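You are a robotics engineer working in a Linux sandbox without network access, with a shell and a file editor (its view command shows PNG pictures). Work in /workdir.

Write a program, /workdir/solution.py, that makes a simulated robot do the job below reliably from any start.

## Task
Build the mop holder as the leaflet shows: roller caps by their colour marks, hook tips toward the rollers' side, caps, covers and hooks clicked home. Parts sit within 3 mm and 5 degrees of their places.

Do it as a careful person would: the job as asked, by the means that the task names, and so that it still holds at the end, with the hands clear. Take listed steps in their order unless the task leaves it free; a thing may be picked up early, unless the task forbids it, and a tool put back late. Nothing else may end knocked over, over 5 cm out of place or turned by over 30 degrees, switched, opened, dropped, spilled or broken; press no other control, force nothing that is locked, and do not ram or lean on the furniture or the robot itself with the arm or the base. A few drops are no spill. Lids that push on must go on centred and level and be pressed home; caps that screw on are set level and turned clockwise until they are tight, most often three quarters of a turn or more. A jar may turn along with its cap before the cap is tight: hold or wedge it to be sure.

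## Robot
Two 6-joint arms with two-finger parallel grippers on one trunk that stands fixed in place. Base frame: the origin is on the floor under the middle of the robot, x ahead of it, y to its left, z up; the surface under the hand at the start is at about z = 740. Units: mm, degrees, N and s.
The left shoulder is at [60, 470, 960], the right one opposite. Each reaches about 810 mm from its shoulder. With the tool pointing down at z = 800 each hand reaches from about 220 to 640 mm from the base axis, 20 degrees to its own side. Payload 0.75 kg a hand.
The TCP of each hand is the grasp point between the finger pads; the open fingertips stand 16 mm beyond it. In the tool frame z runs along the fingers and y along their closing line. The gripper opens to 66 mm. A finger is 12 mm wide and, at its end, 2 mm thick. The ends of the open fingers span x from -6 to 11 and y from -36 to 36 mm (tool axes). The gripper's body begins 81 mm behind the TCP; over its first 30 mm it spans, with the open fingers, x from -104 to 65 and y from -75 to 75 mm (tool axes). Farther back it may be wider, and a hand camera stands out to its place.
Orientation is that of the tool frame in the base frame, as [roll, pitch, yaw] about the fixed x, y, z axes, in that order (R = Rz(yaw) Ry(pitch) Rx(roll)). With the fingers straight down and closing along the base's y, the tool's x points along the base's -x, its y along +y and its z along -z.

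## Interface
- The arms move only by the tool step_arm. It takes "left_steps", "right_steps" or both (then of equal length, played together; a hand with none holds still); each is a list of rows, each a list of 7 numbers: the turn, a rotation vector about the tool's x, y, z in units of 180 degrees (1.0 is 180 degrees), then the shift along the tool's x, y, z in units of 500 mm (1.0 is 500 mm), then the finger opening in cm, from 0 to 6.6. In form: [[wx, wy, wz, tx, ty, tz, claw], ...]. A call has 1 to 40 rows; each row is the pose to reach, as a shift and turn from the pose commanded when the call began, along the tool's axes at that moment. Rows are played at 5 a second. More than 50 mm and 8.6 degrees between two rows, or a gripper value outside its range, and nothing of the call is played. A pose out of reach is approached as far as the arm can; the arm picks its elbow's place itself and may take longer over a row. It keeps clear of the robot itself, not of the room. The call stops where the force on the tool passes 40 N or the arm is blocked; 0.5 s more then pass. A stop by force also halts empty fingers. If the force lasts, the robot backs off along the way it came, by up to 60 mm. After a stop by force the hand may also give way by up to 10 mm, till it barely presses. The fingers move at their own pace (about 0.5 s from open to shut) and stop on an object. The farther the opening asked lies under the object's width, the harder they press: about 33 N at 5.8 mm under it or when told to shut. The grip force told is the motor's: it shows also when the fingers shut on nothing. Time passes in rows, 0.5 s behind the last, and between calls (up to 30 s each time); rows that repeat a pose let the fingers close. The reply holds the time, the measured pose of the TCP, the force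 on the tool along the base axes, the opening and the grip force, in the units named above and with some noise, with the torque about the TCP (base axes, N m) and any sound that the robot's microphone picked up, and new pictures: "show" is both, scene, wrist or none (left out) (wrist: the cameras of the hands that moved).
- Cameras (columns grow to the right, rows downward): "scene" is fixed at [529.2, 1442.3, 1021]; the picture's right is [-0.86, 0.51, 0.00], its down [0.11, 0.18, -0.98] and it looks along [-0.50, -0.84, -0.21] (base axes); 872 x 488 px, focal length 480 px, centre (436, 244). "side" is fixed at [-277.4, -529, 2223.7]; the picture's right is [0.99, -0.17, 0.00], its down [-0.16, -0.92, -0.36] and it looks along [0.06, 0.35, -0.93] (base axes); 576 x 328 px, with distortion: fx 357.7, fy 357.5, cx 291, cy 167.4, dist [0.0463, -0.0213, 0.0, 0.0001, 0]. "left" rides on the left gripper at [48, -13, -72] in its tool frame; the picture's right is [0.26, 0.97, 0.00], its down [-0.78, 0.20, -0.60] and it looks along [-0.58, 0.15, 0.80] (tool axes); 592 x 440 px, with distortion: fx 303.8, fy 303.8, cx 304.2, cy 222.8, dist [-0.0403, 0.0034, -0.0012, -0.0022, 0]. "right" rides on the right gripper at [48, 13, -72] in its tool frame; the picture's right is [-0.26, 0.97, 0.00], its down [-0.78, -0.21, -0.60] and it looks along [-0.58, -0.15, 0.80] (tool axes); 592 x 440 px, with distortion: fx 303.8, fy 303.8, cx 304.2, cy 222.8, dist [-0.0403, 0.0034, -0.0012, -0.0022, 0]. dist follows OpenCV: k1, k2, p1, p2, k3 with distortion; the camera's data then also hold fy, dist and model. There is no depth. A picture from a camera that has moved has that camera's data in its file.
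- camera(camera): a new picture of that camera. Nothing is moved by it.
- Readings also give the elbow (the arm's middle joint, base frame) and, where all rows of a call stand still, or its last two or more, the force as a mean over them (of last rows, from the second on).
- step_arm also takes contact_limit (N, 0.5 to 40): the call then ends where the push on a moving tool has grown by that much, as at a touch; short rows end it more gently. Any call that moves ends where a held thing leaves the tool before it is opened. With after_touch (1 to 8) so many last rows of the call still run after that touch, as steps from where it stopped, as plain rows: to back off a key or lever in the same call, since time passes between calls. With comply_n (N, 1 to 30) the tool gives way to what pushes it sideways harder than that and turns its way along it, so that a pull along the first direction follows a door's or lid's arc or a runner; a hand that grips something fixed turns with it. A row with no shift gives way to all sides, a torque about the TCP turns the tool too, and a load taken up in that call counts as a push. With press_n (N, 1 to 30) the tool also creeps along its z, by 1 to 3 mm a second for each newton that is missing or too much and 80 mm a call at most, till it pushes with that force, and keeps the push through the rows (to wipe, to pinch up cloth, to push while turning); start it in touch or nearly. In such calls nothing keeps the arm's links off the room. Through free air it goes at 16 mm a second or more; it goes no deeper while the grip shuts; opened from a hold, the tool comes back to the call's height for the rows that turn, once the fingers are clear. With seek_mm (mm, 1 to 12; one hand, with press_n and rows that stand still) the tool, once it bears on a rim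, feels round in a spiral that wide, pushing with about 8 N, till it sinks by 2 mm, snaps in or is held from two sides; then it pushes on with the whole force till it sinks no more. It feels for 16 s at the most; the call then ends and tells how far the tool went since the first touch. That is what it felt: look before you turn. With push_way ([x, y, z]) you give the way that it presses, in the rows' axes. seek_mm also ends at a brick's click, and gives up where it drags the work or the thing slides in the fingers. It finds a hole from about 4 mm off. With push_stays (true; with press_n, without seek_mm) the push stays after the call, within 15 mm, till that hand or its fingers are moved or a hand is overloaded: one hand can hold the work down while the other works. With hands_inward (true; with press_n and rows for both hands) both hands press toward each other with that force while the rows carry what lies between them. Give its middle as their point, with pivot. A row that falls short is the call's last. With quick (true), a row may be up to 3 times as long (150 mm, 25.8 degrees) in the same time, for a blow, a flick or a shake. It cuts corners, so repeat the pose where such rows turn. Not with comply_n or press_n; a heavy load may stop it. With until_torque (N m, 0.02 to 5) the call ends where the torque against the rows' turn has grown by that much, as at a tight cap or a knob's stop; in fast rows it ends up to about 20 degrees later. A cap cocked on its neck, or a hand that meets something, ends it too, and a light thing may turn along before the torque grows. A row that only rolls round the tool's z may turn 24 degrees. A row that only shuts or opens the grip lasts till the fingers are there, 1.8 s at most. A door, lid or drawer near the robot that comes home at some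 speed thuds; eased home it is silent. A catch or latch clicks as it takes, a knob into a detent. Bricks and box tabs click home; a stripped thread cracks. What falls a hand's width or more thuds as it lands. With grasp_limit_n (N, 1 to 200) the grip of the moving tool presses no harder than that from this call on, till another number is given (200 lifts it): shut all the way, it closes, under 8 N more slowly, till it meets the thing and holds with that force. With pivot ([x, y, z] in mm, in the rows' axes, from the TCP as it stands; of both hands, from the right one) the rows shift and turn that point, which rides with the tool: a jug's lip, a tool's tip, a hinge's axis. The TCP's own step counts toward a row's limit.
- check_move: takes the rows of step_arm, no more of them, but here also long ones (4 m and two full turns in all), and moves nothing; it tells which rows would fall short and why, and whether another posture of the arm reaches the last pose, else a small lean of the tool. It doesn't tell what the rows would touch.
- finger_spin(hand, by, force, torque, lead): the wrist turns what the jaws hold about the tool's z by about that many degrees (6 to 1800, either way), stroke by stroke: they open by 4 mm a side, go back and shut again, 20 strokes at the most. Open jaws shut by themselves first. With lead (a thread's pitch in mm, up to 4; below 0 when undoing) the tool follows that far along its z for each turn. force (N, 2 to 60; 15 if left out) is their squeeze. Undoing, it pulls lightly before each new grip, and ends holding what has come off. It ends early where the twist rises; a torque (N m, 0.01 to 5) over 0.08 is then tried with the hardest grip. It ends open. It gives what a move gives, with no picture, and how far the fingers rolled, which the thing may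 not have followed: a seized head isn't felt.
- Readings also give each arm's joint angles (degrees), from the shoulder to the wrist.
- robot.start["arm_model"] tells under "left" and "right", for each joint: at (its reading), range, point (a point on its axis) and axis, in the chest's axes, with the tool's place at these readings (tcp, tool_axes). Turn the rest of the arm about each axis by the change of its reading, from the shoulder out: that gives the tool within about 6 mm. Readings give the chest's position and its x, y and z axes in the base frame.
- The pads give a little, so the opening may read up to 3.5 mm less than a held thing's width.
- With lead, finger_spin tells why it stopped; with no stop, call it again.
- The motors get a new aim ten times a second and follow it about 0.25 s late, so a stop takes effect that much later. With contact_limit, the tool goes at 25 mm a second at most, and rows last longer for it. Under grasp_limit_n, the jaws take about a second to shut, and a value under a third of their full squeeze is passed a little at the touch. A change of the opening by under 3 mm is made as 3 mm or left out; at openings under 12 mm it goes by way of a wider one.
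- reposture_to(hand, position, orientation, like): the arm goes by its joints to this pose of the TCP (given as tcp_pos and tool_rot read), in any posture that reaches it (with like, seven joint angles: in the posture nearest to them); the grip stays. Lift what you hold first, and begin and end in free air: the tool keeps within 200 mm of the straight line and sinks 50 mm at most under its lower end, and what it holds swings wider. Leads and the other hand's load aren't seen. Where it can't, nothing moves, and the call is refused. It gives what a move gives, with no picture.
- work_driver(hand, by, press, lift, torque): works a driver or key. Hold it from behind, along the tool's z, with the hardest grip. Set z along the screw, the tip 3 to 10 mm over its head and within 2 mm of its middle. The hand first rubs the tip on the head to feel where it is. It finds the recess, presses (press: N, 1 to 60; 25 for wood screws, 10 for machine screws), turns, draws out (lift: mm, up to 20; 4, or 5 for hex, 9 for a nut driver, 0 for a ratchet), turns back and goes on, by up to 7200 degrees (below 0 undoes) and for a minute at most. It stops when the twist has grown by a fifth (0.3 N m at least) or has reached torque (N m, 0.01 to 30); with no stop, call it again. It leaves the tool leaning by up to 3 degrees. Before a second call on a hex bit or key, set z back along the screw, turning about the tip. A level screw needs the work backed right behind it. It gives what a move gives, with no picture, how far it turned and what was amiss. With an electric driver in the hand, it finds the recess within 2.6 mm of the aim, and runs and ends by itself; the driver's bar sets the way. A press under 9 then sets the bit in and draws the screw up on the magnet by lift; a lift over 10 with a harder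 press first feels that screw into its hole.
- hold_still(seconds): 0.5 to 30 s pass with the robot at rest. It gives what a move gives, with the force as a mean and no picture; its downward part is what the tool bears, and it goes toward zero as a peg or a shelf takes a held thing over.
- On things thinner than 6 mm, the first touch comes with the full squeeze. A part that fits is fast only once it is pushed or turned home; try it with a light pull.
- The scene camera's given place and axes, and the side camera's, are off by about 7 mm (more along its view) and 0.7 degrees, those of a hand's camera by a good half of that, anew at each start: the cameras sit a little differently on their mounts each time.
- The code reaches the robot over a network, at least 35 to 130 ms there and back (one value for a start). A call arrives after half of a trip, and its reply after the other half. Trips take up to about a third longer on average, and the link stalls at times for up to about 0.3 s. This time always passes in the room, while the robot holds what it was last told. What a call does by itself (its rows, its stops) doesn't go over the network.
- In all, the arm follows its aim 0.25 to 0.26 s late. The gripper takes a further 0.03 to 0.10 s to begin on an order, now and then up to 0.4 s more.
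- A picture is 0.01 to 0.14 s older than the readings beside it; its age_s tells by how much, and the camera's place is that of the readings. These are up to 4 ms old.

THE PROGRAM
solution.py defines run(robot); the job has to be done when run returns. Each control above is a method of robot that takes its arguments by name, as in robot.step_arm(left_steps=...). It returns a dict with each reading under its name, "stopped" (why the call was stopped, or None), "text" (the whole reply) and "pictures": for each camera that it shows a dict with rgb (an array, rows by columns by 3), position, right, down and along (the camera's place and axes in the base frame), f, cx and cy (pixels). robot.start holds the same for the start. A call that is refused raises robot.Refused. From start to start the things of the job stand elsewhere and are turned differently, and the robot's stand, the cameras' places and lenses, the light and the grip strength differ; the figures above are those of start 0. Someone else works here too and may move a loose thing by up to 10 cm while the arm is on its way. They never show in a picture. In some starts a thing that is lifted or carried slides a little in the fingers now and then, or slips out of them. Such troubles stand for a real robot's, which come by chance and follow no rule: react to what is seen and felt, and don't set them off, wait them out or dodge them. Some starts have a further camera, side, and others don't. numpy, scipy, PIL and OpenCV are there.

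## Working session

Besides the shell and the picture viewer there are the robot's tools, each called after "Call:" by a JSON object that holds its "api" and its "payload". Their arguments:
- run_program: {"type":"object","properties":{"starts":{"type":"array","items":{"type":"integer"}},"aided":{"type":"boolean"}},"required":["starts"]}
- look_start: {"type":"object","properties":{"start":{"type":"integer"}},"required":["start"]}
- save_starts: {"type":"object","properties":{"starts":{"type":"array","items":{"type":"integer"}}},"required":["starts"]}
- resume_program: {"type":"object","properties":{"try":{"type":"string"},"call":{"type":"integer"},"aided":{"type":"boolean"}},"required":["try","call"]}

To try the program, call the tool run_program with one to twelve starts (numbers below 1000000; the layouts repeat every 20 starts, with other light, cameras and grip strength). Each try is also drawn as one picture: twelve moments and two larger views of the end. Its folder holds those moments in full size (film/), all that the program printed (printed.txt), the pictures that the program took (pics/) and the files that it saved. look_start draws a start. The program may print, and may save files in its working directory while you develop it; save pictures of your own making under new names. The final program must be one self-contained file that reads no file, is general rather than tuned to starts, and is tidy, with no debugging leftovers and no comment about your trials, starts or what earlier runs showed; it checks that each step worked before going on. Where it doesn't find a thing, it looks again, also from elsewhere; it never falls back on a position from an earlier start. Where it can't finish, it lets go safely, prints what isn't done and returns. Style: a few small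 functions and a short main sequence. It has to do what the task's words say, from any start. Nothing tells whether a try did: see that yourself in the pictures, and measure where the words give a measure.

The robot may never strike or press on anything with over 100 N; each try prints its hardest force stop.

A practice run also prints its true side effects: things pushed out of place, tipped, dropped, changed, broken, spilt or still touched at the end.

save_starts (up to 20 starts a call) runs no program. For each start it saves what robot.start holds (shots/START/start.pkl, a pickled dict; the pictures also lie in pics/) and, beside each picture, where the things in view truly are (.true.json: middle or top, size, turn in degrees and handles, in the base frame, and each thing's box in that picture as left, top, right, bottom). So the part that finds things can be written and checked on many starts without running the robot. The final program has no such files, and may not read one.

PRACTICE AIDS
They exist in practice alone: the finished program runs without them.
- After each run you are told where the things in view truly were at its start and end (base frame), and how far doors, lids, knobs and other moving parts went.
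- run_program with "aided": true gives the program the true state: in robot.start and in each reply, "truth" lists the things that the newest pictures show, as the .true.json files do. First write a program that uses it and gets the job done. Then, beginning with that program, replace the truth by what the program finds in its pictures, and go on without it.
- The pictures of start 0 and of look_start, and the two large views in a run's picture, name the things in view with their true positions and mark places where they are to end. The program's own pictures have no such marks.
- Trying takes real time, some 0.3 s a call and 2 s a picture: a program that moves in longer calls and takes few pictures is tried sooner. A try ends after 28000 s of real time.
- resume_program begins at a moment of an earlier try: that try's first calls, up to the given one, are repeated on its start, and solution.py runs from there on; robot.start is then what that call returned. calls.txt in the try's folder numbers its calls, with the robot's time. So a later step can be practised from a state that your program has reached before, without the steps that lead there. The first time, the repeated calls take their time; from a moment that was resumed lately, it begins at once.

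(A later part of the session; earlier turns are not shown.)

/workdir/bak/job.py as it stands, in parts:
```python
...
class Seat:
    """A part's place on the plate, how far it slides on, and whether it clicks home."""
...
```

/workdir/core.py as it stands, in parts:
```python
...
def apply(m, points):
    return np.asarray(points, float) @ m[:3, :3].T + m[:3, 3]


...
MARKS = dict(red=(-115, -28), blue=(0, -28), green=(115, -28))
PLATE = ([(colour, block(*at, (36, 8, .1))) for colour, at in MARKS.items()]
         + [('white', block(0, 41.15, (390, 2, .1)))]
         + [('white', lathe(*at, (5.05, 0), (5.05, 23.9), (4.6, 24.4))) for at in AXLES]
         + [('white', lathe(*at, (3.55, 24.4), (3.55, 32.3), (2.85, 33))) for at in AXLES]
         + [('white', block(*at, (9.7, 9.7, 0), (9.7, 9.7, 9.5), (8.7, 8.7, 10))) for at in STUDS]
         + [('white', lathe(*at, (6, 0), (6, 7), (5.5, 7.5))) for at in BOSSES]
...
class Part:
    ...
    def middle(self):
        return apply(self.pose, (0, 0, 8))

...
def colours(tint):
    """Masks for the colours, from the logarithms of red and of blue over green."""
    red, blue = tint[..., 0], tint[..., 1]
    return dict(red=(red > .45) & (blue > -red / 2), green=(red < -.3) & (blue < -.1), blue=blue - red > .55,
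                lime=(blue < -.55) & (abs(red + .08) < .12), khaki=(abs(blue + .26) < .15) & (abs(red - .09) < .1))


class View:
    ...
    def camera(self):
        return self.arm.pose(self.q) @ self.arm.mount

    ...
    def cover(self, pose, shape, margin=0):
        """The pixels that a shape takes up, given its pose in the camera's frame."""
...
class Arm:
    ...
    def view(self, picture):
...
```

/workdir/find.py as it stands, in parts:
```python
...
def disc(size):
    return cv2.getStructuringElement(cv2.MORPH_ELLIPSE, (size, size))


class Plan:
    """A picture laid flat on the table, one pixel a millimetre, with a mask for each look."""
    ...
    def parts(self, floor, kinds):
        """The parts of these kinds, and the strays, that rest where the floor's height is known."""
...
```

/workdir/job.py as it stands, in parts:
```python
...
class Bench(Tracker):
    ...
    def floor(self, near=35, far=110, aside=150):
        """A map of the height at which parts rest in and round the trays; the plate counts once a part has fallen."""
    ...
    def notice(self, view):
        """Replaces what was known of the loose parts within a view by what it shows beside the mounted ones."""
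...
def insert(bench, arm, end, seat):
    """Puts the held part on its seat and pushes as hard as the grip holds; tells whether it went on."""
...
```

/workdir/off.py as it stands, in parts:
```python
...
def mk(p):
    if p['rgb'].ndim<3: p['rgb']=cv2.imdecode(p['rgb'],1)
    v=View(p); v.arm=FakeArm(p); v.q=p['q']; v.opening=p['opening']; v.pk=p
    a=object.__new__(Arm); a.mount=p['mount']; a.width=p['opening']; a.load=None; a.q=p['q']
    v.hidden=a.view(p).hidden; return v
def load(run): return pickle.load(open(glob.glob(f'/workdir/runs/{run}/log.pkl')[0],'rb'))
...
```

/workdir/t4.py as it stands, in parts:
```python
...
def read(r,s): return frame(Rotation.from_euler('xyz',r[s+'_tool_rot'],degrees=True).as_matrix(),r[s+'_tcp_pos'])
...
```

```bash
cd /workdir && cat job.py
```

```text
from find import *  #X

# ---------------------------------------------------------------- the bench

LEVELS = np.array([741, 745, 749, 753, 757, 762, 769, 777, 786, 793, 800])
SLAB = block(0, 0, (450, 90, 0))
STAND_X = 178  # the front of the robot's stand
CLEAR = 806  # a height over the tallest part


@lru_cache
def hand_points(opening):
    """Points on the underside of the fingers and of the gripper's body, in the tool's frame."""
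    t = np.array([0, .1, .2, .35, .5, .7, 1])[:, None, None]
    finger = (FINGER[:4] * (1 - t) + FINGER[4:] * t).reshape(-1, 3)
    finger = np.vstack([finger, (finger[::2] + finger[1::2]) / 2]) + [0, opening / 2, 0]
    body = [(x, y, -77) for x in np.linspace(-104, 65, 12) for y in np.linspace(-75, 75, 11)]
    return np.vstack([finger, finger * [1, -1, 1], body])


def lead(arm, goal, claw=None):
    """Takes the hand and its load to a pose, above all that stands on the table."""
    start = arm.pose()
    if norm(untwist(inv(start) @ goal)) < 25:
        return arm.glide(goal, 6, claw)
    points = np.vstack([hand_points(arm.claw), *([arm.load.points()] if arm.load else [])])
    way = [above(pose, max(CLEAR - apply(pose, points)[:, 2].min(), 0)) for pose in arm.arc(start, goal)]
    if tip(way[0])[2] > tip(start)[2] + 3:
        arm.glide(way[0], 14)
    arm.go(way[1:] + way[-1:] + between(way[-1], goal, 10), claw)


def park(arm):
    lead(arm, hand_at((330, 400 * arm.sign, 900), 0))


class Terrain:
    """For several heights, how far each cell of the table is from anything that reaches higher."""

    def __init__(self, heights):
        self.gaps = np.array([cv2.distanceTransform(np.uint8(heights < z), cv2.DIST_L2, 3) for z in LEVELS])

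    def crowding(self, points, margin=4):
        """By how much, in all, points come nearer than margin to things."""
        i, j = np.clip(np.round(points[:, :2] - CORNER).astype(int), 0, np.array(CELLS) - 1).T
        level = np.searchsorted(LEVELS, points[:, 2]) - 1
        return np.maximum(margin - self.gaps[level, i, j] * (level >= 0), 0).sum()

    def splits(self, hand, opening):
        """Whether something, such as a tray's wall, stands between the fingertips."""
        return self.crowding(apply(hand, TIP + np.linspace((0, -opening / 2, 0), (0, opening / 2, 0), 15)), .5) > 0


class Bench(Tracker):
    """The trays and the loose parts."""

    def __init__(self, robot):
        super().__init__(robot)
        self.trays, self.loose = {}, []
        self.misses, self.fallen, self.tour = [], set(), cycle(TOUR)

    def clicks(self):
        return sum(arm.clicks for arm in self.arms)

    def floor(self, near=35, far=110, aside=150):
        """A map of the height at which parts rest in and round the trays; the plate counts once a part has fallen."""
        heights = np.zeros(CELLS, np.float32)
        outline = block((far - near) / 2, 0, (300 + near + far, 168 + 2 * aside, 0))
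        paint(heights, np.vstack([apply(tray, outline) for tray in self.trays.values()]), TABLE)
        for tray in self.trays.values():
            paint(heights, apply(tray, block(0, 0, (298, 166, 0))), TRAY_FLOOR)
        return paint(heights, apply(self.plate(), SLAB), PLATE_TOP * bool(self.fallen))

    def terrain(self, without=None):
        heights = np.full(CELLS, TABLE, np.float32)
        for tray in self.trays.values():
            paint(heights, apply(tray, block(0, 0, (300, 168, 0))), PLATE_TOP)
            paint(heights, apply(tray, block(0, 0, (290, 158, 0))), TRAY_FLOOR)
        solids = moved(self.plate(), [(None, SLAB)] + self.built())
        solids += [solid for part in self.loose if part is not without for solid in moved(part.pose, HULLS[part.kind])]
        for _, points in sorted(solids, key=lambda solid: solid[1][:, 2].max()):
            paint(heights, points, points[:, 2].max())
        return Terrain(heights + 100 * (GRID[..., 0] < STAND_X))

    def travel(self, arm, goal, claw=None):
        """Gets the other hand out of the way unless it grips, then leads this one to a pose."""
        for other in self.arms:
            if other is not arm and other.claw and tip(other.pose())[1] * other.sign < 300:
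                park(other)
        lead(arm, goal, claw)

    def look_at(self, arm, point, distance, yaw, lean):
        goal = arm.sight(point, distance, yaw, lean)
        if goal is None or abs(wrap(heading_of(goal) - yaw)) > 1: say('   SIGHT', point, distance, yaw, lean, None if goal is None else np.array([heading_of(goal), lean_of(goal)]))  #D
        if goal is not None:
            self.travel(arm, goal, None if arm.load else 66)
        return arm.look()

    def find_plate(self, arm):
        """Looks for the plate from above, first where it was."""
        self.doubt_plate(5)
        for (x, y), distance in zip(((0, 40), (0, 0), (80, 60), (-60, 60), (40, -90)), (270, 350, 350, 350, 380)):
            point = self.plate()[:3, 3] + (x, y * arm.sign, 0)
            if self.see_plate(self.look_at(arm, point, distance, arm.heading(point) / 2, -10)) is not None:
                return
        raise Stuck('the plate was not found')

    def check_plate(self, arm):
        """Looks where the plate has got to after it was touched."""
        self.doubt_plate(2)
        if self.see_plate(arm.look()) is None:
            self.find_plate(arm)

    def notice(self, view):
        """Replaces what was known of the loose parts within a view by what it shows beside the mounted ones."""
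        lookalikes = [(look, points) for look, points in self.built() if look != 'black']
        view.hidden |= view.cover(inv(view.camera()) @ self.plate(), lookalikes, 4)
        plan = Plan(view, self.fallen)
        found = plan.parts(self.floor(), [seat.kind for seat in self.empty])
        note(view, *[part.fit for part in found], floor=(dict(self.trays), self.plate(), self.built()[len(PLATE):]))  #D
        self.loose = [part for part in self.loose if not plan.shows(part)]
        for new in found:
            new.sure = new.kind != 'stray' and plan.shows(new)
            same = [part for part in self.loose if norm(new.middle() - part.middle()) < 15 and part not in found]
            if new.sure or not any(part.sure for part in same):
                self.loose = [part for part in self.loose if part not in same] + [new]
        say('   sees', ' '.join('%s%s(%d,%d)%d/%d%s' % (p.kind[:2], '' if upright(p.pose) else '_', *p.middle()[:2], 99 * p.fit.share, 99 * p.fill, '' if p.sure else '?') for p in found))  #D


# ---------------------------------------------------------------- planning

SPARE = 8


def twins(kind, pose):
    """The poses that a part's symmetry makes equal to this one."""
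    return [pose @ turn(2, angle) for angle in range(0, 360, dict(hook=360, level=180).get(kind, 15))]


def grips(kind, leans):
    """Poses of the hand on a part, in the part's frame."""
    return [hand_at((0, 0, MIDDLES[kind]), yaw, lean) @ shift(0, 0, 3.5)
            for yaw in range(0, 360, 90 if kind == 'hook' else 360) for lean in leans]


def effort(arm, terrain, hand, opening):
    """How awkward a pose of the opened hand is; infinite where it is out of reach."""
    if abs(hand[2, 1]) > .2 or not -.7 < hand[2, 0] < .52 or hand[2, 2] > 0:
        return np.inf
    q = arm.joints(hand)
    room = min((q - LOWEST).min(), (HIGHEST - q).min())
    if room < 3 or apply(hand, (0, 0, -200))[0] < 215:
        return np.inf
    cramped = max(15 - room, 0) / 2 + 3 * max(STAND_X + 35 - apply(hand, (-104, 0, -96))[0], 0)
    return (terrain.crowding(apply(hand, hand_points(opening))) + cramped + max(75 - q[2], 0) ** 2 / 40
            + abs(q[5] - q[3]) / 30 + 6 * hand[2, 0] ** 2)


class Move:
    """One carry: its effort, the arm, the part, the grip on it, and the part's pose before and after."""

    def __init__(self, cost=np.inf, arm=None, part=None, grip=None, start=None, end=None):
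        self.cost, self.arm, self.part, self.grip, self.start, self.end = cost, arm, part, grip, start, end
        self.final = False


def cheapest(moves):
    return min([Move(), *moves], key=lambda move: move.cost)


def carries(bench, terrain, part, ends, leans=range(-10, 35, 5)):
    """The ways to carry a part to one of the given poses; ends maps a grip to poses and their further effort."""
    opening, starts = WIDTHS[part.kind] + SPARE, twins(part.kind, part.pose)
    for arm, grip in product(bench.arms, grips(part.kind, leans)):
        costs = [effort(arm, terrain, pose @ grip, opening) + 25 * terrain.splits(pose @ grip, opening)
                 for pose in starts]
        cost, start = min(costs), starts[np.argmin(costs)]
        cost += 30 * sum(norm(untwist(inv(miss) @ start @ grip)) < 12 for miss in bench.misses)
        if part.kind == 'hook' and upright(part.pose):  # it shows best from aslant, its tip along the closing line
            cost += 15 * abs(grip[0, 1]) + max(10 - lean_of(start @ grip), 0)
        if cost < np.inf:
            for end, further in ends(grip):
                yield Move(cost + further + effort(arm, terrain, end @ grip, opening), arm, part, grip, start, end)


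def direct(bench, terrain, part, seat):
    ends = [(pose, 0) for pose in twins(part.kind, bench.plate() @ seat.pose)]
    move = cheapest(carries(bench, terrain, part, lambda grip: ends))
    move.final = True
    return move


def free_spot(bench, terrain, distance, radius):
    """The best place on the table or in a tray with nothing within radius; distance rates the cells."""
    floor = bench.floor(4, -4, -4)
    gap = np.where(floor == TABLE, terrain.gaps[0], terrain.gaps[1] * (floor == TRAY_FLOOR))
    cramped = 2 * np.maximum(radius - gap, 0) ** 2 + 8 * np.maximum(STAND_X + 105 - GRID[..., 0], 0) + 1e4 * (gap == 0)
    cell = np.unravel_index(np.argmin(distance + cramped), CELLS)
    return *GRID[cell], floor[cell]


def home_spot(bench, terrain, sign):
    """A roomy place within easy reach of the arm on one side."""
    return free_spot(bench, terrain, norm(GRID - (430, 330 * sign), axis=2), 45)


def grounded(kind, pose):
    """A pose raised or lowered till the part just touches the level of its origin."""
    return above(pose, pose[2, 3] - Part(kind, pose).points()[:, 2].min())


def tilted(kind, pose, grip, angle):
    """A resting pose tipped about the closing line of a grip, on its lowest edge."""
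    axis = (pose @ grip)[:3, 1]
    return grounded(kind, frame(twist(np.r_[0, 0, 0, axis * angle])[:3, :3] @ pose[:3, :3], pose[:3, 3]))


def stopovers(bench, terrain, kind, spots, seat):
    """The upright poses of a part at the given spots, each with the effort of going on from there to its seat."""
    stops = [flat(*spot, yaw) for spot in spots for yaw in YAWS.get(kind, [0])[::2]]
    efforts = [20 + min(direct(bench, terrain, Part(kind, stop), seat).cost, 60) for stop in stops]
    return [(twin, further) for stop, further in zip(stops, efforts) for twin in twins(kind, stop)]


def stand_up(bench, terrain, part, spots, seat):
    """The carry that tips a lying part onto its foot, or else lays it down turned so that it can be tipped."""
    kind, stops = part.kind, stopovers(bench, terrain, part.kind, spots, seat)

    def tipped(grip):
        return [(tilted(kind, stop, grip, -angle * np.sign(grip[2, 0])), further + abs(angle) / 3)
                for stop, further in stops for angle in (18, 26)]
    lying = grounded(kind, frame(part.pose[:3, :3]))
    turned = [(flat(*spots[-1], yaw) @ lying, 150 + abs(wrap(yaw + np.degrees(np.arctan2(*lying[1::-1, 2])))) / 10)
              for yaw in range(0, 360, 30)]
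    return cheapest([*carries(bench, terrain, part, tipped, (-56, -48, 60, 68)),
                     *carries(bench, terrain, part, lambda grip: turned, (-100, -90, -80, 80, 90, 100))])


def strokes(kind, spot):
    """A cap's poses as it is turned over at a spot: almost on its side, on its side, and almost upright."""
    return [grounded(kind, spot @ shift(x, 0, 0) @ turn(1, angle)) for x, angle in ((0, 108), (-4, 90), (-4, 18))]


def lay_down(bench, terrain, part, arm):
    """The carry that tips a cap from its head onto its side, or else takes it as it is to a roomy place."""
    kind, home, (regrip,) = part.kind, home_spot(bench, terrain, arm.sign), grips(part.kind, [60])
    ways = [strokes(kind, flat(*home, yaw)) for yaw in range(0, 360, 15)]
    tipped = [(way[0], 40 + effort(arm, terrain, way[1] @ regrip, WIDTHS[kind] + SPARE)) for way in ways]
    as_it_is = [(grounded(kind, flat(*home, yaw) @ turn(1, 180)), 150) for yaw in range(0, 360, 30)]
    moves = [*carries(bench, terrain, part, lambda grip: tipped, [150]),
             *carries(bench, terrain, part, lambda grip: as_it_is, (160, 170, 180, 190))]
    return cheapest(move for move in moves if move.arm is arm)


def on_plate(part):
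    return part.points()[:, 2].min() > PLATE_TOP - 3


def plan_move(bench, part, seat):
    """The next carry that brings a part nearer to its seat: there, to the other hand, or onto its foot.

    A part that has fallen on the plate may lie askew, so it is first set down to settle.
    """
    terrain = bench.terrain(part)
    if inverted(part.pose):
        return cheapest(lay_down(bench, terrain, part, arm) for arm in bench.arms)
    move = direct(bench, terrain, part, seat) if upright(part.pose) else Move()
    move.cost += 100 * on_plate(part)
    if move.cost < 22:
        return move
    reach = [norm(GRID - shoulder[:2], axis=2) for shoulder in SHOULDERS.values()]
    shared = free_spot(bench, terrain, np.maximum(*reach), 36 if part.kind == 'hook' else 28)
    if not upright(part.pose):
        return stand_up(bench, terrain, part, [shared, home_spot(bench, terrain, np.sign(part.pose[1, 3]))], seat)
    stops = [(stop, further) for stop, further in stopovers(bench, terrain, part.kind, [shared], seat) if further < 80]
    return cheapest([move, *carries(bench, terrain, part, lambda grip: stops)])


# ---------------------------------------------------------------- handling

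def last_look(bench, move):
    """Looks at the part from close by; returns it and the hand's pose on it, if it still lies as planned."""
    arm, hand = move.arm, move.start @ move.grip
    bench.loose.remove(move.part)
    bench.notice(bench.look_at(arm, move.part.middle(), 150, heading_of(hand), min(round(lean_of(hand)), 20)))
    for part in bench.loose:
        for pose in twins(part.kind, part.pose) if part.kind == move.part.kind else ():
            change = untwist(inv(pose) @ move.start)
            if norm(change[:3]) < 10 and norm(change[3:]) < 12:
                return part, pose @ move.grip
    say('   not there')  #D
    return None, hand


def close_on(arm, kind, goal):
    """Lowers the open fingers round a part and shuts them, higher up if a tray's rim is in their way."""
    for lift in (0, 4, 7):
        if arm.glide(above(goal, lift + 1), 6):
            arm.settle(above(goal, lift), 1, 1.2, 2)
        miss = tip(arm.pose()) - tip(goal)
        say('   pick', miss, 'RAISED' * bool(lift))  #D
< truncated lines 302-408 >
...en the fingers, grips it from the other side and stands it up."""
    kind, (grip,) = arm.load.kind, grips(arm.load.kind, [60])
    spot = frame((end @ turn(1, -108))[:3, :3], (*end[:2, 3], Part(kind, end).points()[:, 2].min()))
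    _, lying, standing = strokes(kind, spot)
    bench.fallen.add(kind)
    bench.travel(arm, above(end @ inv(arm.load.pose), 14))
    if lower(arm, arm.load.pose[:3, 3], end[:3, 3]) > 7:
        return put_away(bench, arm)
    arm.load = None
    arm.grip(WIDTHS[kind] + SPARE)
    arm.glide(above(lying @ grip, 6))
    if close_on(arm, kind, lying @ grip):
        arm.load = Part(kind, inv(grip))
        return set_down(bench, arm, standing)
    let_go(arm, WIDTHS[kind] + SPARE)
    bench.notice(arm.look())


def hover(bench, arm, local, height, claw=None):
    """Brings the hand or its load over a pose given on the plate; returns that pose as it is seen from there."""
    for attempt in range(4):
        goal = bench.plate() @ local
        bench.travel(arm, above(goal @ inv(arm.load.pose) if arm.load else goal, height), claw)
        plate = bench.see_plate(arm.look())
        seen = frame((bench.plate() @ local)[:3, :3], apply(bench.plate() if plate is None else plate, local[:3, 3]))
        if plate is None and not attempt:
            bench.find_plate(arm)
        elif norm((seen - goal)[:2, 3]) < 6:
            break
    return seen


def thread(arm, goal, depth):
    """Slides the held part onto its peg, feeling round if it meets the rim; tells whether it went on."""
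    foot, hand = arm.load.pose[:3, 3], goal @ inv(arm.load.pose)
    arm.glide(above(hand, depth + 7), 3)
    arm.settle(above(hand, depth + 6), 1.5, 3, 1, foot)
    height = lower(arm, foot, goal[:3, 3], depth)
    for degrees in (.5, .75, 1, 1.2):
        if height < .4 * depth and (depth > 6 or degrees > .75):  # height alone can't tell a low rim from the floor
            break
        arm.wiggle(degrees)
        at = apply(arm.pose(), foot)
        say('      wiggle', degrees, at - goal[:3, 3])  #D
        if at[2] - goal[2, 3] < height - 1:
            height = lower(arm, foot, np.r_[at[:2], goal[2, 3]])
    return height < .4 * depth


def insert(bench, arm, end, seat):
    """Puts the held part on its seat and pushes as hard as the grip holds; tells whether it went on."""
    local, clicks = inv(bench.plate()) @ end, arm.clicks
    for _ in range(3):
        goal = hover(bench, arm, local, seat.depth + 12)
        twisted = abs(yaw_of(inv(arm.pose() @ arm.load.pose) @ goal)) > 45
        if twisted or seat.beneath and bench.looks_empty(seat.beneath):
            say('   TWISTED')  #D
            break
        if thread(arm, goal, seat.depth) or arm.clicks > clicks:
            press(arm, (6, 11, 16, 20) if seat.clicks and arm.clicks == clicks else ())
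            let_go(arm, WIDTHS[seat.kind] + SPARE)
            bench.check_plate(arm)
            return True
        say('   BLOCKED')  #D
        arm.glide(above(arm.pose(), 12), 4)
        bench.doubt_plate(2)
    return False


def press_home(bench, seat):
    """Presses a part on its seat with the fingertips, astride a hook's stem; tells whether they met the part."""
    terrain, opening = bench.terrain(), 13 * (seat.kind == 'hook')
    top = seat.pose @ shift(0, 0, 15.5)
    hands = [hand_at(top[:3, 3], yaw, lean) @ shift(-min(lean, 4), 0, 0) for lean in range(0, 35, 3)
             for yaw in ((90, 270) if opening else range(0, 360, 15))]
    arm, local = min(product(bench.arms, hands),
                     key=lambda pair: effort(pair[0], terrain, above(bench.plate() @ pair[1], 20), opening))
    goal = hover(bench, arm, local, 45, 66)
    arm.grip(opening)
    arm.glide(above(goal, 9), 6)
    height = lower(arm, TIP, tip(goal), 3)
    say('   PRESS HOME', arm.side, height, 'lean', lean_of(goal))  #D
    press(arm, (10, 16, 21, 25, 28, 45) if height > -4 else ())
    let_go(arm, opening)
    bench.check_plate(arm)
    return height > -4


# ---------------------------------------------------------------- the job

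def calibrate(bench, arm):
    """Finds the camera's place on the hand and the plate, and learns the arm's errors from sights of it."""
    for y in (400, 300, 480, 350):
        if arm.find_mount(arm.look()):
            break
        arm.glide(hand_at((380, y * arm.sign, 950), 0))
    else:
        raise Stuck("a hand's camera could not make out its fingers")
    bench.find_plate(arm)
    for offset, distance, turned, lean in ((60, 230, 35, 0), (130, 170, -30, -10), (130, 150, 20, 10)):
        point = apply(bench.plate(), (offset * arm.sign * np.sign(bench.plate()[1, 0]), 0, 0))
        bench.see_plate(bench.look_at(arm, point, distance, arm.heading(point) + turned * arm.sign, lean))


def find_tray_of(bench, arm):
    """Looks for the tray beyond the plate's end on the arm's side."""
    for y, x in product((350, 280, 420), (380, 450, 330, 520)):
        point = np.array([x, bench.plate()[1, 3] + y * arm.sign, TABLE])
        tray = find_tray(Plan(bench.look_at(arm, point, 400, -15 * arm.sign, -25)))
        if tray is not None and abs(tray[1, 3] - point[1]) < 150:
            bench.trays[arm.side] = tray
            say(arm.side, 'tray', tray[:2, 3], yaw_of(tray))  #D
            return
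    raise Stuck('a tray was not found')


IN_TRAY = (-70, -60), (70, -60), (70, 60), (-70, 60)
ROUND_TRAY = (-100, -190), (-100, -330), (40, -330), (40, -190), (190, -120), (190, 60), (40, 160), (-90, 160)
TOUR = [(hand, point, yaw) for yaw in (-15, -55) for points in (IN_TRAY, ROUND_TRAY)
        for hand in (0, 1) for point in points]


def survey(bench):
    """Looks for loose parts from the next place of a tour in and round both trays."""
    hand, (x, y), yaw = next(bench.tour)
    arm = bench.arms[hand]
    tray = bench.trays[arm.side]
    bench.notice(bench.look_at(arm, apply(tray, (x, y * arm.sign, 0)), 260, yaw_of(tray) + yaw * arm.sign, -20))


def hold_axle(bench, arm):
    """Grips the plate's outer axle on the arm's side; returns the hand's pose on the plate."""
    axle = apply(bench.plate(), (140 * arm.sign * np.sign(bench.plate()[1, 0]), 12, 9))
    hands = [hand_at(axle, arm.heading(axle), lean) for lean in range(10, 45, 4)]
    hold = next((hand for hand in hands if arm.room(hand) > 8), hands[-1])
    goal = hover(bench, arm, inv(bench.plate()) @ hold, 55, 40)
    arm.glide(goal, 8)
    arm.settle(goal, 1, 2, 2)
    arm.grip(0)
    say(arm.side, 'holds', float(arm.width))  #D
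    return inv(bench.plate()) @ arm.pose()


def haul(bench):
    """Draws the plate with both hands to where they reach all of it."""
    trays = list(bench.trays.values())
    middle = np.maximum(np.mean([apply(tray, (-62, 0, 0)) for tray in trays], 0), (STAND_X + 195, -np.inf, 0))
    yaw = np.degrees(np.arctan2(*(trays[0] - trays[1])[1::-1, 3]))
    for _ in range(4):
        if norm(middle[:2] - bench.state[-3:-1]) < 14 and abs((yaw - bench.state[-1] + 90) % 180 - 90) < 5:
            return
        holds = [(arm, hold_axle(bench, arm)) for arm in bench.arms]
        if all(abs(arm.width - 9.5) < 2 for arm in bench.arms):
            start = bench.state[-3:].copy()
            way = np.r_[middle[:2] - start[:2], (yaw - start[2] + 90) % 180 - 90]
            for share, (arm, hold) in product(np.linspace(0, 1, int(norm(way * [1, 1, 3]) / 22) + 2)[1:], holds):
                bench.state[-3:] = start + way * share
                arm.glide(bench.plate() @ hold)
        bench.doubt_plate(8)
        for arm in bench.arms:
            arm.grip(30)
        for arm in bench.arms:
            let_go(arm, 30)
            bench.check_plate(arm)


def choose(bench, seat):
    """The best next carry for a seat, of a part that has fallen on the plate first; it looks round till it has one."""
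    for looks in range(2 * len(TOUR)):
        moves = [plan_move(bench, part, seat) for part in bench.loose if part.kind == seat.kind]
        if moves := [move for move in moves if move.arm]:
            return min(moves, key=lambda move: move.cost - 90 * on_plate(move.part))
        say('no move for', seat.kind)  #D
        if looks == len(TOUR):
            bench.fallen.add(seat.kind)
        survey(bench)
    raise Stuck('no %s was found within reach' % seat.kind)


def sightings(bench, arm, seat, lean):
    """Fits of a part on its seat as seen from two sides, each with the part's offset from the seat."""
    for turned in (0, 40):
        point = apply(bench.plate() @ seat.pose, (0, 0, 8))
        view = bench.look_at(arm, point, 130, arm.heading(point) + turned * arm.sign, lean)
        if (plate := bench.see_plate(view)) is not None:
            pose = inv(view.camera()) @ plate @ seat.pose
            fit = view.fit(pose, SHAPES[seat.kind], spread(.7, .7, 1.5, 4, 4, .5), (5, 4, 3, 2), step=3)
            say('   SEATED?', fit.hits, '%.2f' % fit.share, untwist(inv(pose) @ fit.pose)); note(view, fit)  #D
            yield fit, untwist(inv(pose) @ fit.pose)


def seated(bench, arm, seat):
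    """Looks whether a seat holds its part."""
    return any(fit.share > .5 and fit.hits > 25 for fit, _ in sightings(bench, arm, seat, -10))


def lies_flat(bench, arm, seat):
    """Looks from aslant whether a part lies flat on the floor of its seat."""
    return any(fit.share > .8 and offset[2] < 1.1 and norm(offset[3:]) < 3.8
               for fit, offset in sightings(bench, arm, seat, 10))


def recover(bench, move, seat):
    """Looks for a part that has slipped from the fingers; tells whether it fell onto its seat."""
    arm, way = move.arm, np.linspace(tip(move.arm.pose()), move.start[:3, 3], 3)
    say('DROPPED', way[0])  #D
    let_go(arm, WIDTHS[seat.kind] + SPARE)
    bench.check_plate(arm)
    if move.final and seated(bench, arm, seat):
        return True
    bench.fallen.add(seat.kind)
    for point in way:
        bench.notice(bench.look_at(arm, np.r_[point[:2], TABLE], 230, arm.heading(point), -15))
    return False


def carry(bench, move, seat):
    """Makes one carry; tells whether the seat now holds a part."""
    say(seat.kind, seat.pose[:2, 3], move.arm.side, 'cost', move.cost, 'from', move.start[:3, 3], 'to', move.end[:3, 3], 'FINAL' if move.final else '', 'lean', *[lean_of(p @ move.grip) for p in (move.start, move.end)], 'yaw', *[heading_of(p @ move.grip) for p in (move.start, move.end)])  #D
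    if not pick(bench, move):
        return False
    try:
        if inverted(move.start) and not inverted(move.end):
            turn_over(bench, move.arm, move.end)
        elif not move.final:
            set_down(bench, move.arm, move.end)
        elif insert(bench, move.arm, move.end, seat):
            return True
        else:
            bench.fallen.add(seat.kind)
            put_away(bench, move.arm)
            return seated(bench, move.arm, seat)
    except Dropped:
        return recover(bench, move, seat)
    return False


def take_off(bench, seat):
    """Lifts a part off its seat and puts it away, to be looked at afresh."""
    for _ in range(3):
        move = direct(bench, bench.terrain(), Part(seat.kind, bench.plate() @ seat.pose), seat)
        say('   TAKE OFF', move.cost)  #D
        if not move.arm:
            break
        try:
            if grasp(bench, move, hover(bench, move.arm, seat.pose @ move.grip, 45, 66)):
                return put_away(bench, move.arm)
        except Dropped:
            if not recover(bench, move, seat):
                return
        bench.misses.append(move.start @ move.grip)
    raise Stuck('a %s neither clicks home nor comes off' % seat.kind)


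def click_home(bench, seat, clicks):
    """Presses a seated part till it is heard to click; tells False if it is no longer on its seat.

    A hook that withstands a firm press is not forced but taken off, as it may face the wrong way.
    """
    for presses in range(4):
        if bench.clicks() > clicks:
            return True
        if presses and seat.kind == 'hook':
            take_off(bench, seat)
            return False
        if not press_home(bench, seat):
            return False
    if bench.clicks() == clicks:
        print('Not done: a %s did not click home' % seat.kind)
    return True


def look_round(bench, arm, seat):
    """Looks on and beside the plate for a part that is not on its seat."""
    bench.fallen.add(seat.kind)
    point = (bench.plate() @ seat.pose)[:3, 3]
    bench.notice(bench.look_at(arm, point, 200, arm.heading(point), -15))


def secure(bench, arm, seat, clicks):
    """Tells whether a part is home: a push fit clicks, the level lies flat. If not, it looks where the part is."""
    if click_home(bench, seat, clicks) if seat.clicks else seat.kind != 'level' or lies_flat(bench, arm, seat):
        return True
    say('   NOT HOME')  #D
    look_round(bench, arm, seat)
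    return False


def mount(bench, seat):
    """Brings a part to its seat, by as many carries as it takes, and sees it home."""
    for _ in range(30):
        move, clicks = choose(bench, seat), bench.clicks()
        if carry(bench, move, seat) and secure(bench, move.arm, seat, clicks):
            bench.empty.remove(seat)
            say('   RESULT', seat.kind, 'ok')  #D
            return
        if move.final and seat.beneath:
            restore(bench, seat.beneath)
    raise Stuck('no %s could be mounted' % seat.kind)


def restore(bench, seat):
    """Looks whether a part that only rests on its seat is still there, and mounts it anew if not."""
    point = (bench.plate() @ seat.pose)[:3, 3]
    arm = min(bench.arms, key=lambda arm: norm(point - SHOULDERS[arm.side]))
    if bench.see_plate(bench.look_at(arm, point, 185, arm.heading(point), -10)) is None:
        bench.find_plate(arm)
    if bench.looks_empty(seat):
        say('   GONE', seat.kind)  #D
        bench.empty.insert(0, seat)
        look_round(bench, arm, seat)
        mount(bench, seat)


def prepare(bench):
    """Finds the plate, the trays and the loose parts, and brings the plate within reach."""
    for arm in bench.arms[::-1]:
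        calibrate(bench, arm)
    for arm in bench.arms:
        find_tray_of(bench, arm)
    haul(bench)
    for _ in IN_TRAY * 2:
        survey(bench)


def withdraw(bench, arm):
    """Lets go of whatever the hand still holds and takes it clear of the work."""
    with suppress(Dropped, Stuck, arm.robot.Refused):
        if arm.load:
            put_away(bench, arm)
    if not arm.claw:
        let_go(arm, 36)
    park(arm)


def run(robot):
    robot = Rec(robot)  #D
    bench = Bench(robot)
    try:
        prepare(bench)
        for seat in SEATS:
            mount(bench, seat)
        restore(bench, LEVEL_SEAT)
        note(bench.look_at(bench.arms[1], bench.plate()[:3, 3], 330, 0, -20), final=1)  #D
    except (Stuck, robot.Refused) as reason:
        print('Not done, as %s: %s' % (reason, ', '.join(seat.kind for seat in bench.empty)))
    finally:  #D
        dump()  #D
    for arm in bench.arms:
        withdraw(bench, arm)
    dump()  #D
```

```bash
cd /workdir && sed -n 298,412p job.py
```

```text
        if arm.glide(above(goal, lift + 1), 6):
            arm.settle(above(goal, lift), 1, 1.2, 2)
        miss = tip(arm.pose()) - tip(goal)
        say('   pick', miss, 'RAISED' * bool(lift))  #D
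        if norm(miss[:2]) < 4 and miss[2] < lift + 4.6:
            excess = arm.grip(0) + 1 - WIDTHS[kind]
            say('   excess', float(excess))  #D
            if not 2.2 <= excess < 6:
                return abs(excess) < 2.2
            arm.grip(WIDTHS[kind] + SPARE)
        elif kind != 'hook' or miss[2] > 11:  # better tried from another side
            break
    return False


def grasp(bench, move, goal):
    """Grips the part with the hand at this pose; tells whether the hand now holds it."""
    arm, kind, ready = move.arm, move.part.kind, above(goal @ shift(0, 0, -22), 8)
    bench.travel(arm, ready, WIDTHS[kind] + SPARE)
    arm.settle(ready, 1.2, 6, 2)
    if close_on(arm, kind, goal):
        arm.load = Part(kind, twist(untwist(inv(arm.pose()) @ goal) * [1, 0, 1, 0, 1, 0]) @ inv(move.grip))
        return True
    say('   MISSED')  #D
    let_go(arm, WIDTHS[kind] + SPARE)
    bench.notice(arm.look())
    return False


def pick(bench, move):
    """Grips the part where a last look shows it; tells whether the hand now holds it."""
    part, goal = last_look(bench, move)
    if part and grasp(bench, move, goal):
        bench.loose.remove(part)
        return True
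    bench.misses.append(goal)
    return False


def let_go(arm, opening):
    """Opens the fingers a little, draws the hand back and opens it wide."""
    arm.load = None
    arm.grip(opening)
    arm.glide(above(arm.pose() @ shift(0, 0, -24), 26), 8)
    arm.grip(66)


def lower(arm, point, aim, depth=0):
    """Lowers a point of the hand toward the aim till it bears on something; returns the height that is left.

    Just over a rim that stands depth above the aim, it waits till the point is well centred.
    """
    ahead = waits = 0
    miss = apply(arm.pose(), point) - aim
    while ahead < (3.5 if miss[2] < depth + 3 else 12) and miss[2] > -6 and arm.reply[arm.side + '_force'][2] < 26:
        gap = miss[2] - depth
        wait = depth and .2 < gap < 2.5 and norm(miss[:2]) > .4 and waits < 6
        drop = 0 if wait else np.clip(min(abs(gap) - 1.5, miss[2]), 1.3, 5)
        arm.inch(point, np.r_[np.clip(-miss[:2], -2.5, 2.5), -drop])
        before, miss = miss[2], apply(arm.pose(), point) - aim
        sunk, waits = before - miss[2], waits + wait
        ahead = np.clip(ahead + drop - sunk, 0, 1 if 0 < drop < 2 * sunk else 99)
        say('      lower', miss, ahead, arm.reply[arm.side + '_force'])  #D
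    return miss[2]


def press(arm, forces):
    """Pushes down harder and harder where the hand is, till something clicks or gives way."""
    clicks, start = arm.clicks, arm.pose()
    for force in forces:
        sunk = tip(start)[2] - tip(arm.pose())[2]
        if arm.clicks > clicks or sunk > 2.5 or not arm.push(above(start, -sunk), force):
            break
        say('      push', force, tip(arm.pose()) - tip(start), arm.reply[arm.side + '_force'])  #D
    arm.push(arm.pose(), 0)


def set_down(bench, arm, end, last_try=False):
    """Stands the held part at a free place, or elsewhere if it meets something there."""
    part = Part(arm.load.kind, end)
    if not last_try and any(norm(other.points() - part.middle(), axis=1).min() < 20 for other in bench.loose):
        return put_away(bench, arm)
    for attempt in range(2):
        bench.travel(arm, above(end @ inv(arm.load.pose), 14))
        if not attempt:
            arm.look()
    foot = arm.load.pose[:3, 3]
    height = lower(arm, foot, end[:3, 3])
    say('   down', height)  #D
    if height > 7 and not last_try:
        bench.loose.append(Part('stray', flat(*end[:3, 3])))
        arm.glide(above(arm.pose(), 15), 6)
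        return put_away(bench, arm)
    let_go(arm, WIDTHS[part.kind] + SPARE)
    if end[2, 2] > .7:
        part.pose = flat(*end[:2, 3], part.points()[:, 2].min(), yaw_of(end))
    bench.loose.append(part)
    bench.notice(arm.look())


def put_away(bench, arm):
    """Stands the held part at a free place on the arm's own side."""
    terrain, load = bench.terrain(), arm.load
    spot, rest = home_spot(bench, terrain, arm.sign), grounded(load.kind, frame((arm.pose() @ load.pose)[:3, :3]))
    end = min((flat(*spot, yaw) @ rest for yaw in range(0, 360, 15)),
              key=lambda end: effort(arm, terrain, end @ inv(load.pose), WIDTHS[load.kind] + SPARE))
    set_down(bench, arm, end, True)


def turn_over(bench, arm, end):
    """Lets the held cap tip onto its side between the fingers, grips it from the other side and stands it up."""
    kind, (grip,) = arm.load.kind, grips(arm.load.kind, [60])
    spot = frame((end @ turn(1, -108))[:3, :3], (*end[:2, 3], Part(kind, end).points()[:, 2].min()))
    _, lying, standing = strokes(kind, spot)
    bench.fallen.add(kind)
```

```bash
cd /workdir && cat off.py; cat /tmp/steal.py; cat dbg.py; ls runs | tail -30; cat lg.sh
```

```text
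"""offline helpers: rebuild views from packs; python3 off.py RUN key key ... -> v/a.png"""
import pickle, glob, sys
from core import *
from dbg import *
class FakeArm:
    def __init__(s,p): s.p=p; s.mount=p['mount']; s.cast=p.get('cast',np.array([0,-.02])); s.side=p['side']; s.sign=1 if s.side=='left' else -1
    def pose(s,q=None,errors=None): return s.p['cam']@inv(s.mount)
def mk(p):
    if p['rgb'].ndim<3: p['rgb']=cv2.imdecode(p['rgb'],1)
    v=View(p); v.arm=FakeArm(p); v.q=p['q']; v.opening=p['opening']; v.pk=p
    a=object.__new__(Arm); a.mount=p['mount']; a.width=p['opening']; a.load=None; a.q=p['q']
    v.hidden=a.view(p).hidden; return v
def load(run): return pickle.load(open(glob.glob(f'/workdir/runs/{run}/log.pkl')[0],'rb'))
def get(run,*tags): return [mk(s) for t,s in load(run)[1] if not tags or t in tags]
def shown(p,s=1,box=None):
    if p['rgb'].ndim<3: p['rgb']=cv2.imdecode(p['rgb'],1)
    o=cv2.resize((255*(p['rgb']/255.)**.8).astype(np.uint8),None,fx=s,fy=s,interpolation=cv2.INTER_CUBIC)
    for uv,good in p.get('fits',[]):
        for u,g in zip(uv,good): cv2.circle(o,tuple(np.round((u+.5)*s-.5).astype(int)),0 if s<2 else 1,(255,255,0) if g else (255,0,255),-1)
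    return o if box is None else o[int(box[1]*s):int(box[3]*s),int(box[0]*s):int(box[2]*s)].copy()
if __name__=='__main__':
    ims=[]; S=None; s=1; box=None
    for a in sys.argv[1:]:
        if 'start' in a: S=load(a)[1]
        elif a=='z': s=2; box=(150,40,450,300)
        else:
            lo,hi=(a.split('-')+[a])[:2]
            for k,p in S:
                if int(lo)<=k<=int(hi): o=shown(p,s,box); cv2.putText(o,str(k),(4,16),0,.6,(0,255,255),2); ims.append(o)
    o=tile(ims,3 if len(ims)<10 else 4 if len(ims)<17 else 6); k=min(1,1800/o.shape[1])
    save('/workdir/v/a.png',cv2.resize(o,None,fx=k,fy=k,interpolation=cv2.INTER_AREA))


def steal(bench, seat, rng):
    terrain, part = bench.terrain(), Part(seat.kind, bench.plate() @ seat.pose)
    want_plate = rng.random() < .5
    for k in range(400):
        a, d = rng.uniform(0, 2 * np.pi), rng.uniform(25, 100)
        xy = part.pose[:2, 3] + d * np.array([np.cos(a), np.sin(a)])
        loc = apply(inv(bench.plate()), (*xy, 0))
        i, j = np.round(xy - CORNER).astype(int)
        on = abs(loc[1]) < 35 and abs(loc[0]) < 210
        if on != want_plate and k < 300:
            continue
        if (terrain.gaps[3, i, j] if on else terrain.gaps[0, i, j]) < 19:
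            continue
        end = flat(*xy, PLATE_TOP if on else TABLE, rng.uniform(0, 360))
        move = cheapest(carries(bench, terrain, part, lambda grip: [(t, 0) for t in twins(seat.kind, end)]))
        if move.cost < 40:
            break
    say('STEAL', seat.kind, seat.pose[:2, 3], 'to', loc[:2], move.cost)
    if move.arm and grasp(bench, move, hover(bench, move.arm, seat.pose @ move.grip, 45, 66)):
        set_down(bench, move.arm, move.end, True)
        bench.loose = [p for p in bench.loose if norm(p.middle()[:2] - xy) > 20]
        say('STOLEN')


def run(robot):
    rng = np.random.default_rng(int(abs(robot.start['left_tcp_pos'][0]) * 10 + abs(robot.start['right_force'][0]) * 1000))
    robot = Rec(robot)
    bench = Bench(robot)
    try:
        prepare(bench)
        picks = sorted(rng.choice(6, 2, replace=False))
        for seat in [LEVEL_SEAT] + [ROLLER_SEATS[k] for k in sorted({*picks, 3, 4})]:
            mount(bench, seat)
        for k in sorted({*picks, 3, 4}):
            if k in picks:
                steal(bench, ROLLER_SEATS[k], rng)
            mount(bench, CAP_SEATS[k])
        restore(bench, LEVEL_SEAT)
        steal(bench, LEVEL_SEAT, rng)
        restore(bench, LEVEL_SEAT)
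        say('END')
    except (Stuck, robot.Refused) as reason:
        say('Not done', reason)
    finally:
        dump()
    for arm in bench.arms:
        withdraw(bench, arm)
import pickle, time, numpy as np, cv2
from vis import *
np.set_printoptions(precision=1,suppress=True,linewidth=190)
class D: robot=None; shots=[]; ims={}; lines=[]; views=[]
class Rec:
    """wraps the robot and counts calls"""
    def __init__(s,robot): s.r=robot; s.start=robot.start; s.Refused=robot.Refused; s.n=0; s.log=[]; s.pics=0; D.robot=s
    def __getattr__(s,n):
        def f(**kw):
            r=getattr(s.r,n)(**kw); s.n+=1; s.pics+=n=='camera'; s.last=r
            if 'truth' in r and r['truth']: s.truth=r['truth']
            s.log.append((n,kw,{k:v for k,v in r.items() if k not in('pictures','truth')})); return r
        return f
def say(*a):
    a=['%.1f'%x if isinstance(x,(float,np.floating)) else x for x in a]
    line='%4d '%(D.robot.n if D.robot else 0)+' '.join(map(str,a))
    if D.robot:
        with open('log.txt','a') as f: f.write(line+'\n')
def drawfit(v,fit,s=2,box=None,o=None):
    if o is None: o=cv2.resize(v.rgb,None,fx=s,fy=s,interpolation=cv2.INTER_CUBIC)
    if hasattr(fit,'dbg'):
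        for p,g in zip(fit.dbg[0],fit.dbg[4]): cv2.circle(o,tuple(np.round((p+.5)*s-.5).astype(int)),0 if s==1 else 1,(255,255,0) if g else (255,0,255),-1)
    if box: o=o[box[1]*s:box[3]*s,box[0]*s:box[2]*s]
    return o
def pack(v):
    return dict(rgb=v.rgb,f=v.f,cx=v.centre[0],cy=v.centre[1],dist=v.dist,q=v.q,side=v.arm.side,opening=v.opening,mount=v.arm.mount.copy(),cam=v.camera(),cast=v.arm.cast,errors=v.arm.errors.copy())
def note(v,*fits,**extra):
    """remember a view with the fits drawn on it"""
    if not D.robot: return
    if not hasattr(v,'key'):
        v.key=D.robot.n; p=pack(v); p['rgb']=cv2.imencode('.png',v.rgb)[1]; p['fits']=[]; v.pk=p; D.shots.append((v.key,p))
    v.pk['fits']+=[(f.dbg[0].astype(np.float32),f.dbg[4]) for f in fits if hasattr(f,'dbg')]; v.pk.update(extra); v.pk['cam']=v.camera()
def dump():
    pickle.dump((D.robot.log,D.shots,None),open('log.pkl','wb'))
053_start2144
053_start2146
053_start2148
053_start2150
053_start2151
053_start2152
053_start2156
053_start2157
053_start2159
054_start2204
054_start2205
054_start2206
054_start2207
054_start2208
054_start2209
054_start2210
054_start2211
054_start2220
054_start2232
054_start2237
054_start2239
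055_start2208
056_start2208
057_start2208
058_start2301
058_start2303
058_start2308
058_start2314
058_start2317
058_start2320
#!/bin/bash
# condensed log: lg.sh RUN [from] [to]
awk -v a=${2:-0} -v b=${3:-99999} '$1>=a && $1<=b' runs/$1/log.txt | cut -c1-${W:-200}
```

```bash
cd /workdir && nproc && python3 - <<'E'
import re
s=open('job.py').read()
old="""        lookalikes = [(look, points) for look, points in self.built() if look != 'black']
        view.hidden |= view.cover(inv(view.camera()) @ self.plate(), lookalikes, 4)
"""
new="""        pose, masks = inv(view.camera()) @ self.plate(), colours(view.tint - view.arm.cast)
        view.hidden |= view.cover(pose, [solid for solid in self.built()[len(MARKS):] if solid[0] != 'black'], 4)
        for colour, points in PLATE[:len(MARKS)]:  # a part may lie over a mark
            view.hidden |= view.cover(pose, [(colour, points)], 4) & (cv2.dilate(np.uint8(masks[colour]), disc(9)) > 0)
"""
assert old in s
open('job.py','w').write(s.replace(old,new))
E
cat > /tmp/regr.py <<'E'
import sys; sys.path.insert(0,'/workdir')
from off import *
from job import *
from multiprocessing import Pool
cv2.setNumThreads(1)
KINDS=['level','roller','red','blue','green','hook','cover']
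def one(a):
    run,k,p=a
    trays,plate,built=p['floor']
    out=[]
    for mode in (0,1):
        v=mk(dict(p)); b=object.__new__(Bench); b.trays=trays; b.plate=lambda: plate; b.built=lambda: PLATE+built
        b.fallen=set(KINDS); b.empty=[Seat(x,(0,0),0,0,0) for x in KINDS]; b.loose=[]
        pose=inv(v.camera())@plate
        if v.cover(pose,PLATE[:3]).sum()<50: return None
        if mode: b.notice(v); f=b.loose
        else:
            v.hidden|=v.cover(pose,[s for s in b.built() if s[0]!='black'],4)
            f=Plan(v,b.fallen).parts(b.floor(),KINDS)
        out.append(sorted((q.kind,*np.round(apply(inv(plate),q.middle())[:2]).astype(int).tolist()) for q in f if abs(apply(inv(plate),q.middle())[1])<60 and abs(apply(inv(plate),q.middle())[0])<235))
    return run,k,out
if __name__=='__main__':
    import os
    jobs=[]
    for run in sys.argv[1:]:
        run=os.path.basename(run)
        jobs+=[(run,k,p) for k,p in load(run)[1] if 'floor' in p]
    print(len(jobs))
    with Pool(4) as P:
        n=0
        for r in P.imap(one,jobs,4):
            if r:
                n+=1
                if [x[0] for x in r[2][0]]!=[x[0] for x in r[2][1]]: print(*r)
    print(n,'views with marks')
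E
time python3 /tmp/regr.py runs/058_*
```

```text
2
312
058_start2303 307 [[('stray', -116, -14)], [('roller', -116, -23)]]
058_start2303 375 [[('stray', -115, -13)], [('roller', -116, -23)]]
058_start2303 538 [[('roller', -24, -26), ('stray', -125, -41)], [('roller', -115, -23), ('roller', -24, -26)]]
058_start2303 561 [[('stray', -110, -12)], [('roller', -115, -23)]]
058_start2314 689 [[('stray', 103, -41)], [('level', 115, -30)]]
058_start2314 694 [[], [('stray', 120, -27)]]
058_start2314 696 [[], [('level', 113, -30)]]
058_start2314 700 [[('stray', 110, -40)], [('level', 115, -31)]]
058_start2314 702 [[], [('level', 113, -30)]]
058_start2314 716 [[('stray', 115, -40)], [('level', 117, -32)]]
058_start2314 728 [[], [('level', 112, -30)]]
058_start2314 744 [[], [('level', 113, -30)]]
058_start2314 746 [[('stray', 107, -41)], [('level', 114, -30)]]
058_start2314 750 [[], [('level', 113, -29)]]
058_start2314 762 [[('stray', 115, -42)], [('level', 116, -31)]]
058_start2314 792 [[], [('level', 113, -31)]]
058_start2314 796 [[('stray', 110, -40)], [('level', 115, -31)]]
058_start2314 798 [[], [('level', 113, -30)]]
058_start2314 812 [[('stray', 114, -40)], [('level', 116, -32)]]
058_start2314 824 [[], [('level', 112, -29)]]
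058_start2314 840 [[], [('level', 113, -30)]]
058_start2314 842 [[('stray', 107, -42)], [('level', 114, -30)]]
058_start2314 846 [[], [('level', 113, -29)]]
058_start2314 856 [[], [('stray', 119, -38)]]
058_start2314 858 [[('stray', 114, -42)], [('level', 115, -31)]]
164 views with marks
real	2m39.699s
user	5m8.032s
sys	0m6.751s
```

```bash
cd /workdir && time timeout 570 python3 /tmp/regr.py runs/054_* 
```

```text
Traceback (most recent call last):
  File "/tmp/regr.py", line 27, in <module>
    jobs+=[(run,k,p) for k,p in load(run)[1] if 'floor' in p]
                                ~~~~^^^^^
  File "/workdir/off.py", line 13, in load
    def load(run): return pickle.load(open(glob.glob(f'/workdir/runs/{run}/log.pkl')[0],'rb'))
                                           ~~~~~~~~~~~~~~~~~~~~~~~~~~~~~~~~~~~~~~~~~^^^
IndexError: list index out of range

real	0m0.508s
user	0m0.552s
sys	0m0.106s
```

```bash
cd /workdir && ls runs/*/log.pkl | sed 's#/log.pkl##' | tail -50 | tr '\n' ' '
```

```text
runs/037_start1067 runs/037_start1088 runs/037_start1110 runs/037_start1134 runs/037_start1155 runs/037_start1176 runs/037_start1197 runs/037_start1219 runs/037_start1230 runs/042_start1688 runs/042_start1805 runs/043_start1624 runs/043_start1688 runs/043_start1805 runs/043_start1834 runs/044_start1624 runs/044_start1688 runs/044_start1805 runs/044_start1834 runs/045_start1624 runs/045_start1688 runs/045_start1805 runs/045_start1834 runs/047_start2011 runs/049_start2004 runs/049_start2006 runs/049_start2009 runs/049_start2011 runs/050_start2004 runs/050_start2006 runs/050_start2009 runs/050_start2011 runs/053_start2120 runs/053_start2140 runs/053_start2143 runs/053_start2144 runs/053_start2146 runs/053_start2148 runs/053_start2150 runs/053_start2151 runs/053_start2152 runs/053_start2156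 runs/053_start2157 runs/053_start2159 runs/058_start2301 runs/058_start2303 runs/058_start2308 runs/058_start2314 runs/058_start2317 runs/058_start2320 
```

```bash
cd /workdir && time timeout 570 python3 /tmp/regr.py runs/037_start10* runs/037_start11* 
```

```text
503
237 views with marks
real	3m54.508s
user	7m30.596s
sys	0m10.048s
```

```bash
cd /workdir && time timeout 570 python3 /tmp/regr.py runs/053_* runs/037_start12* runs/050_*
```

```text
316
161 views with marks
real	2m59.792s
user	5m43.560s
sys	0m8.484s
```

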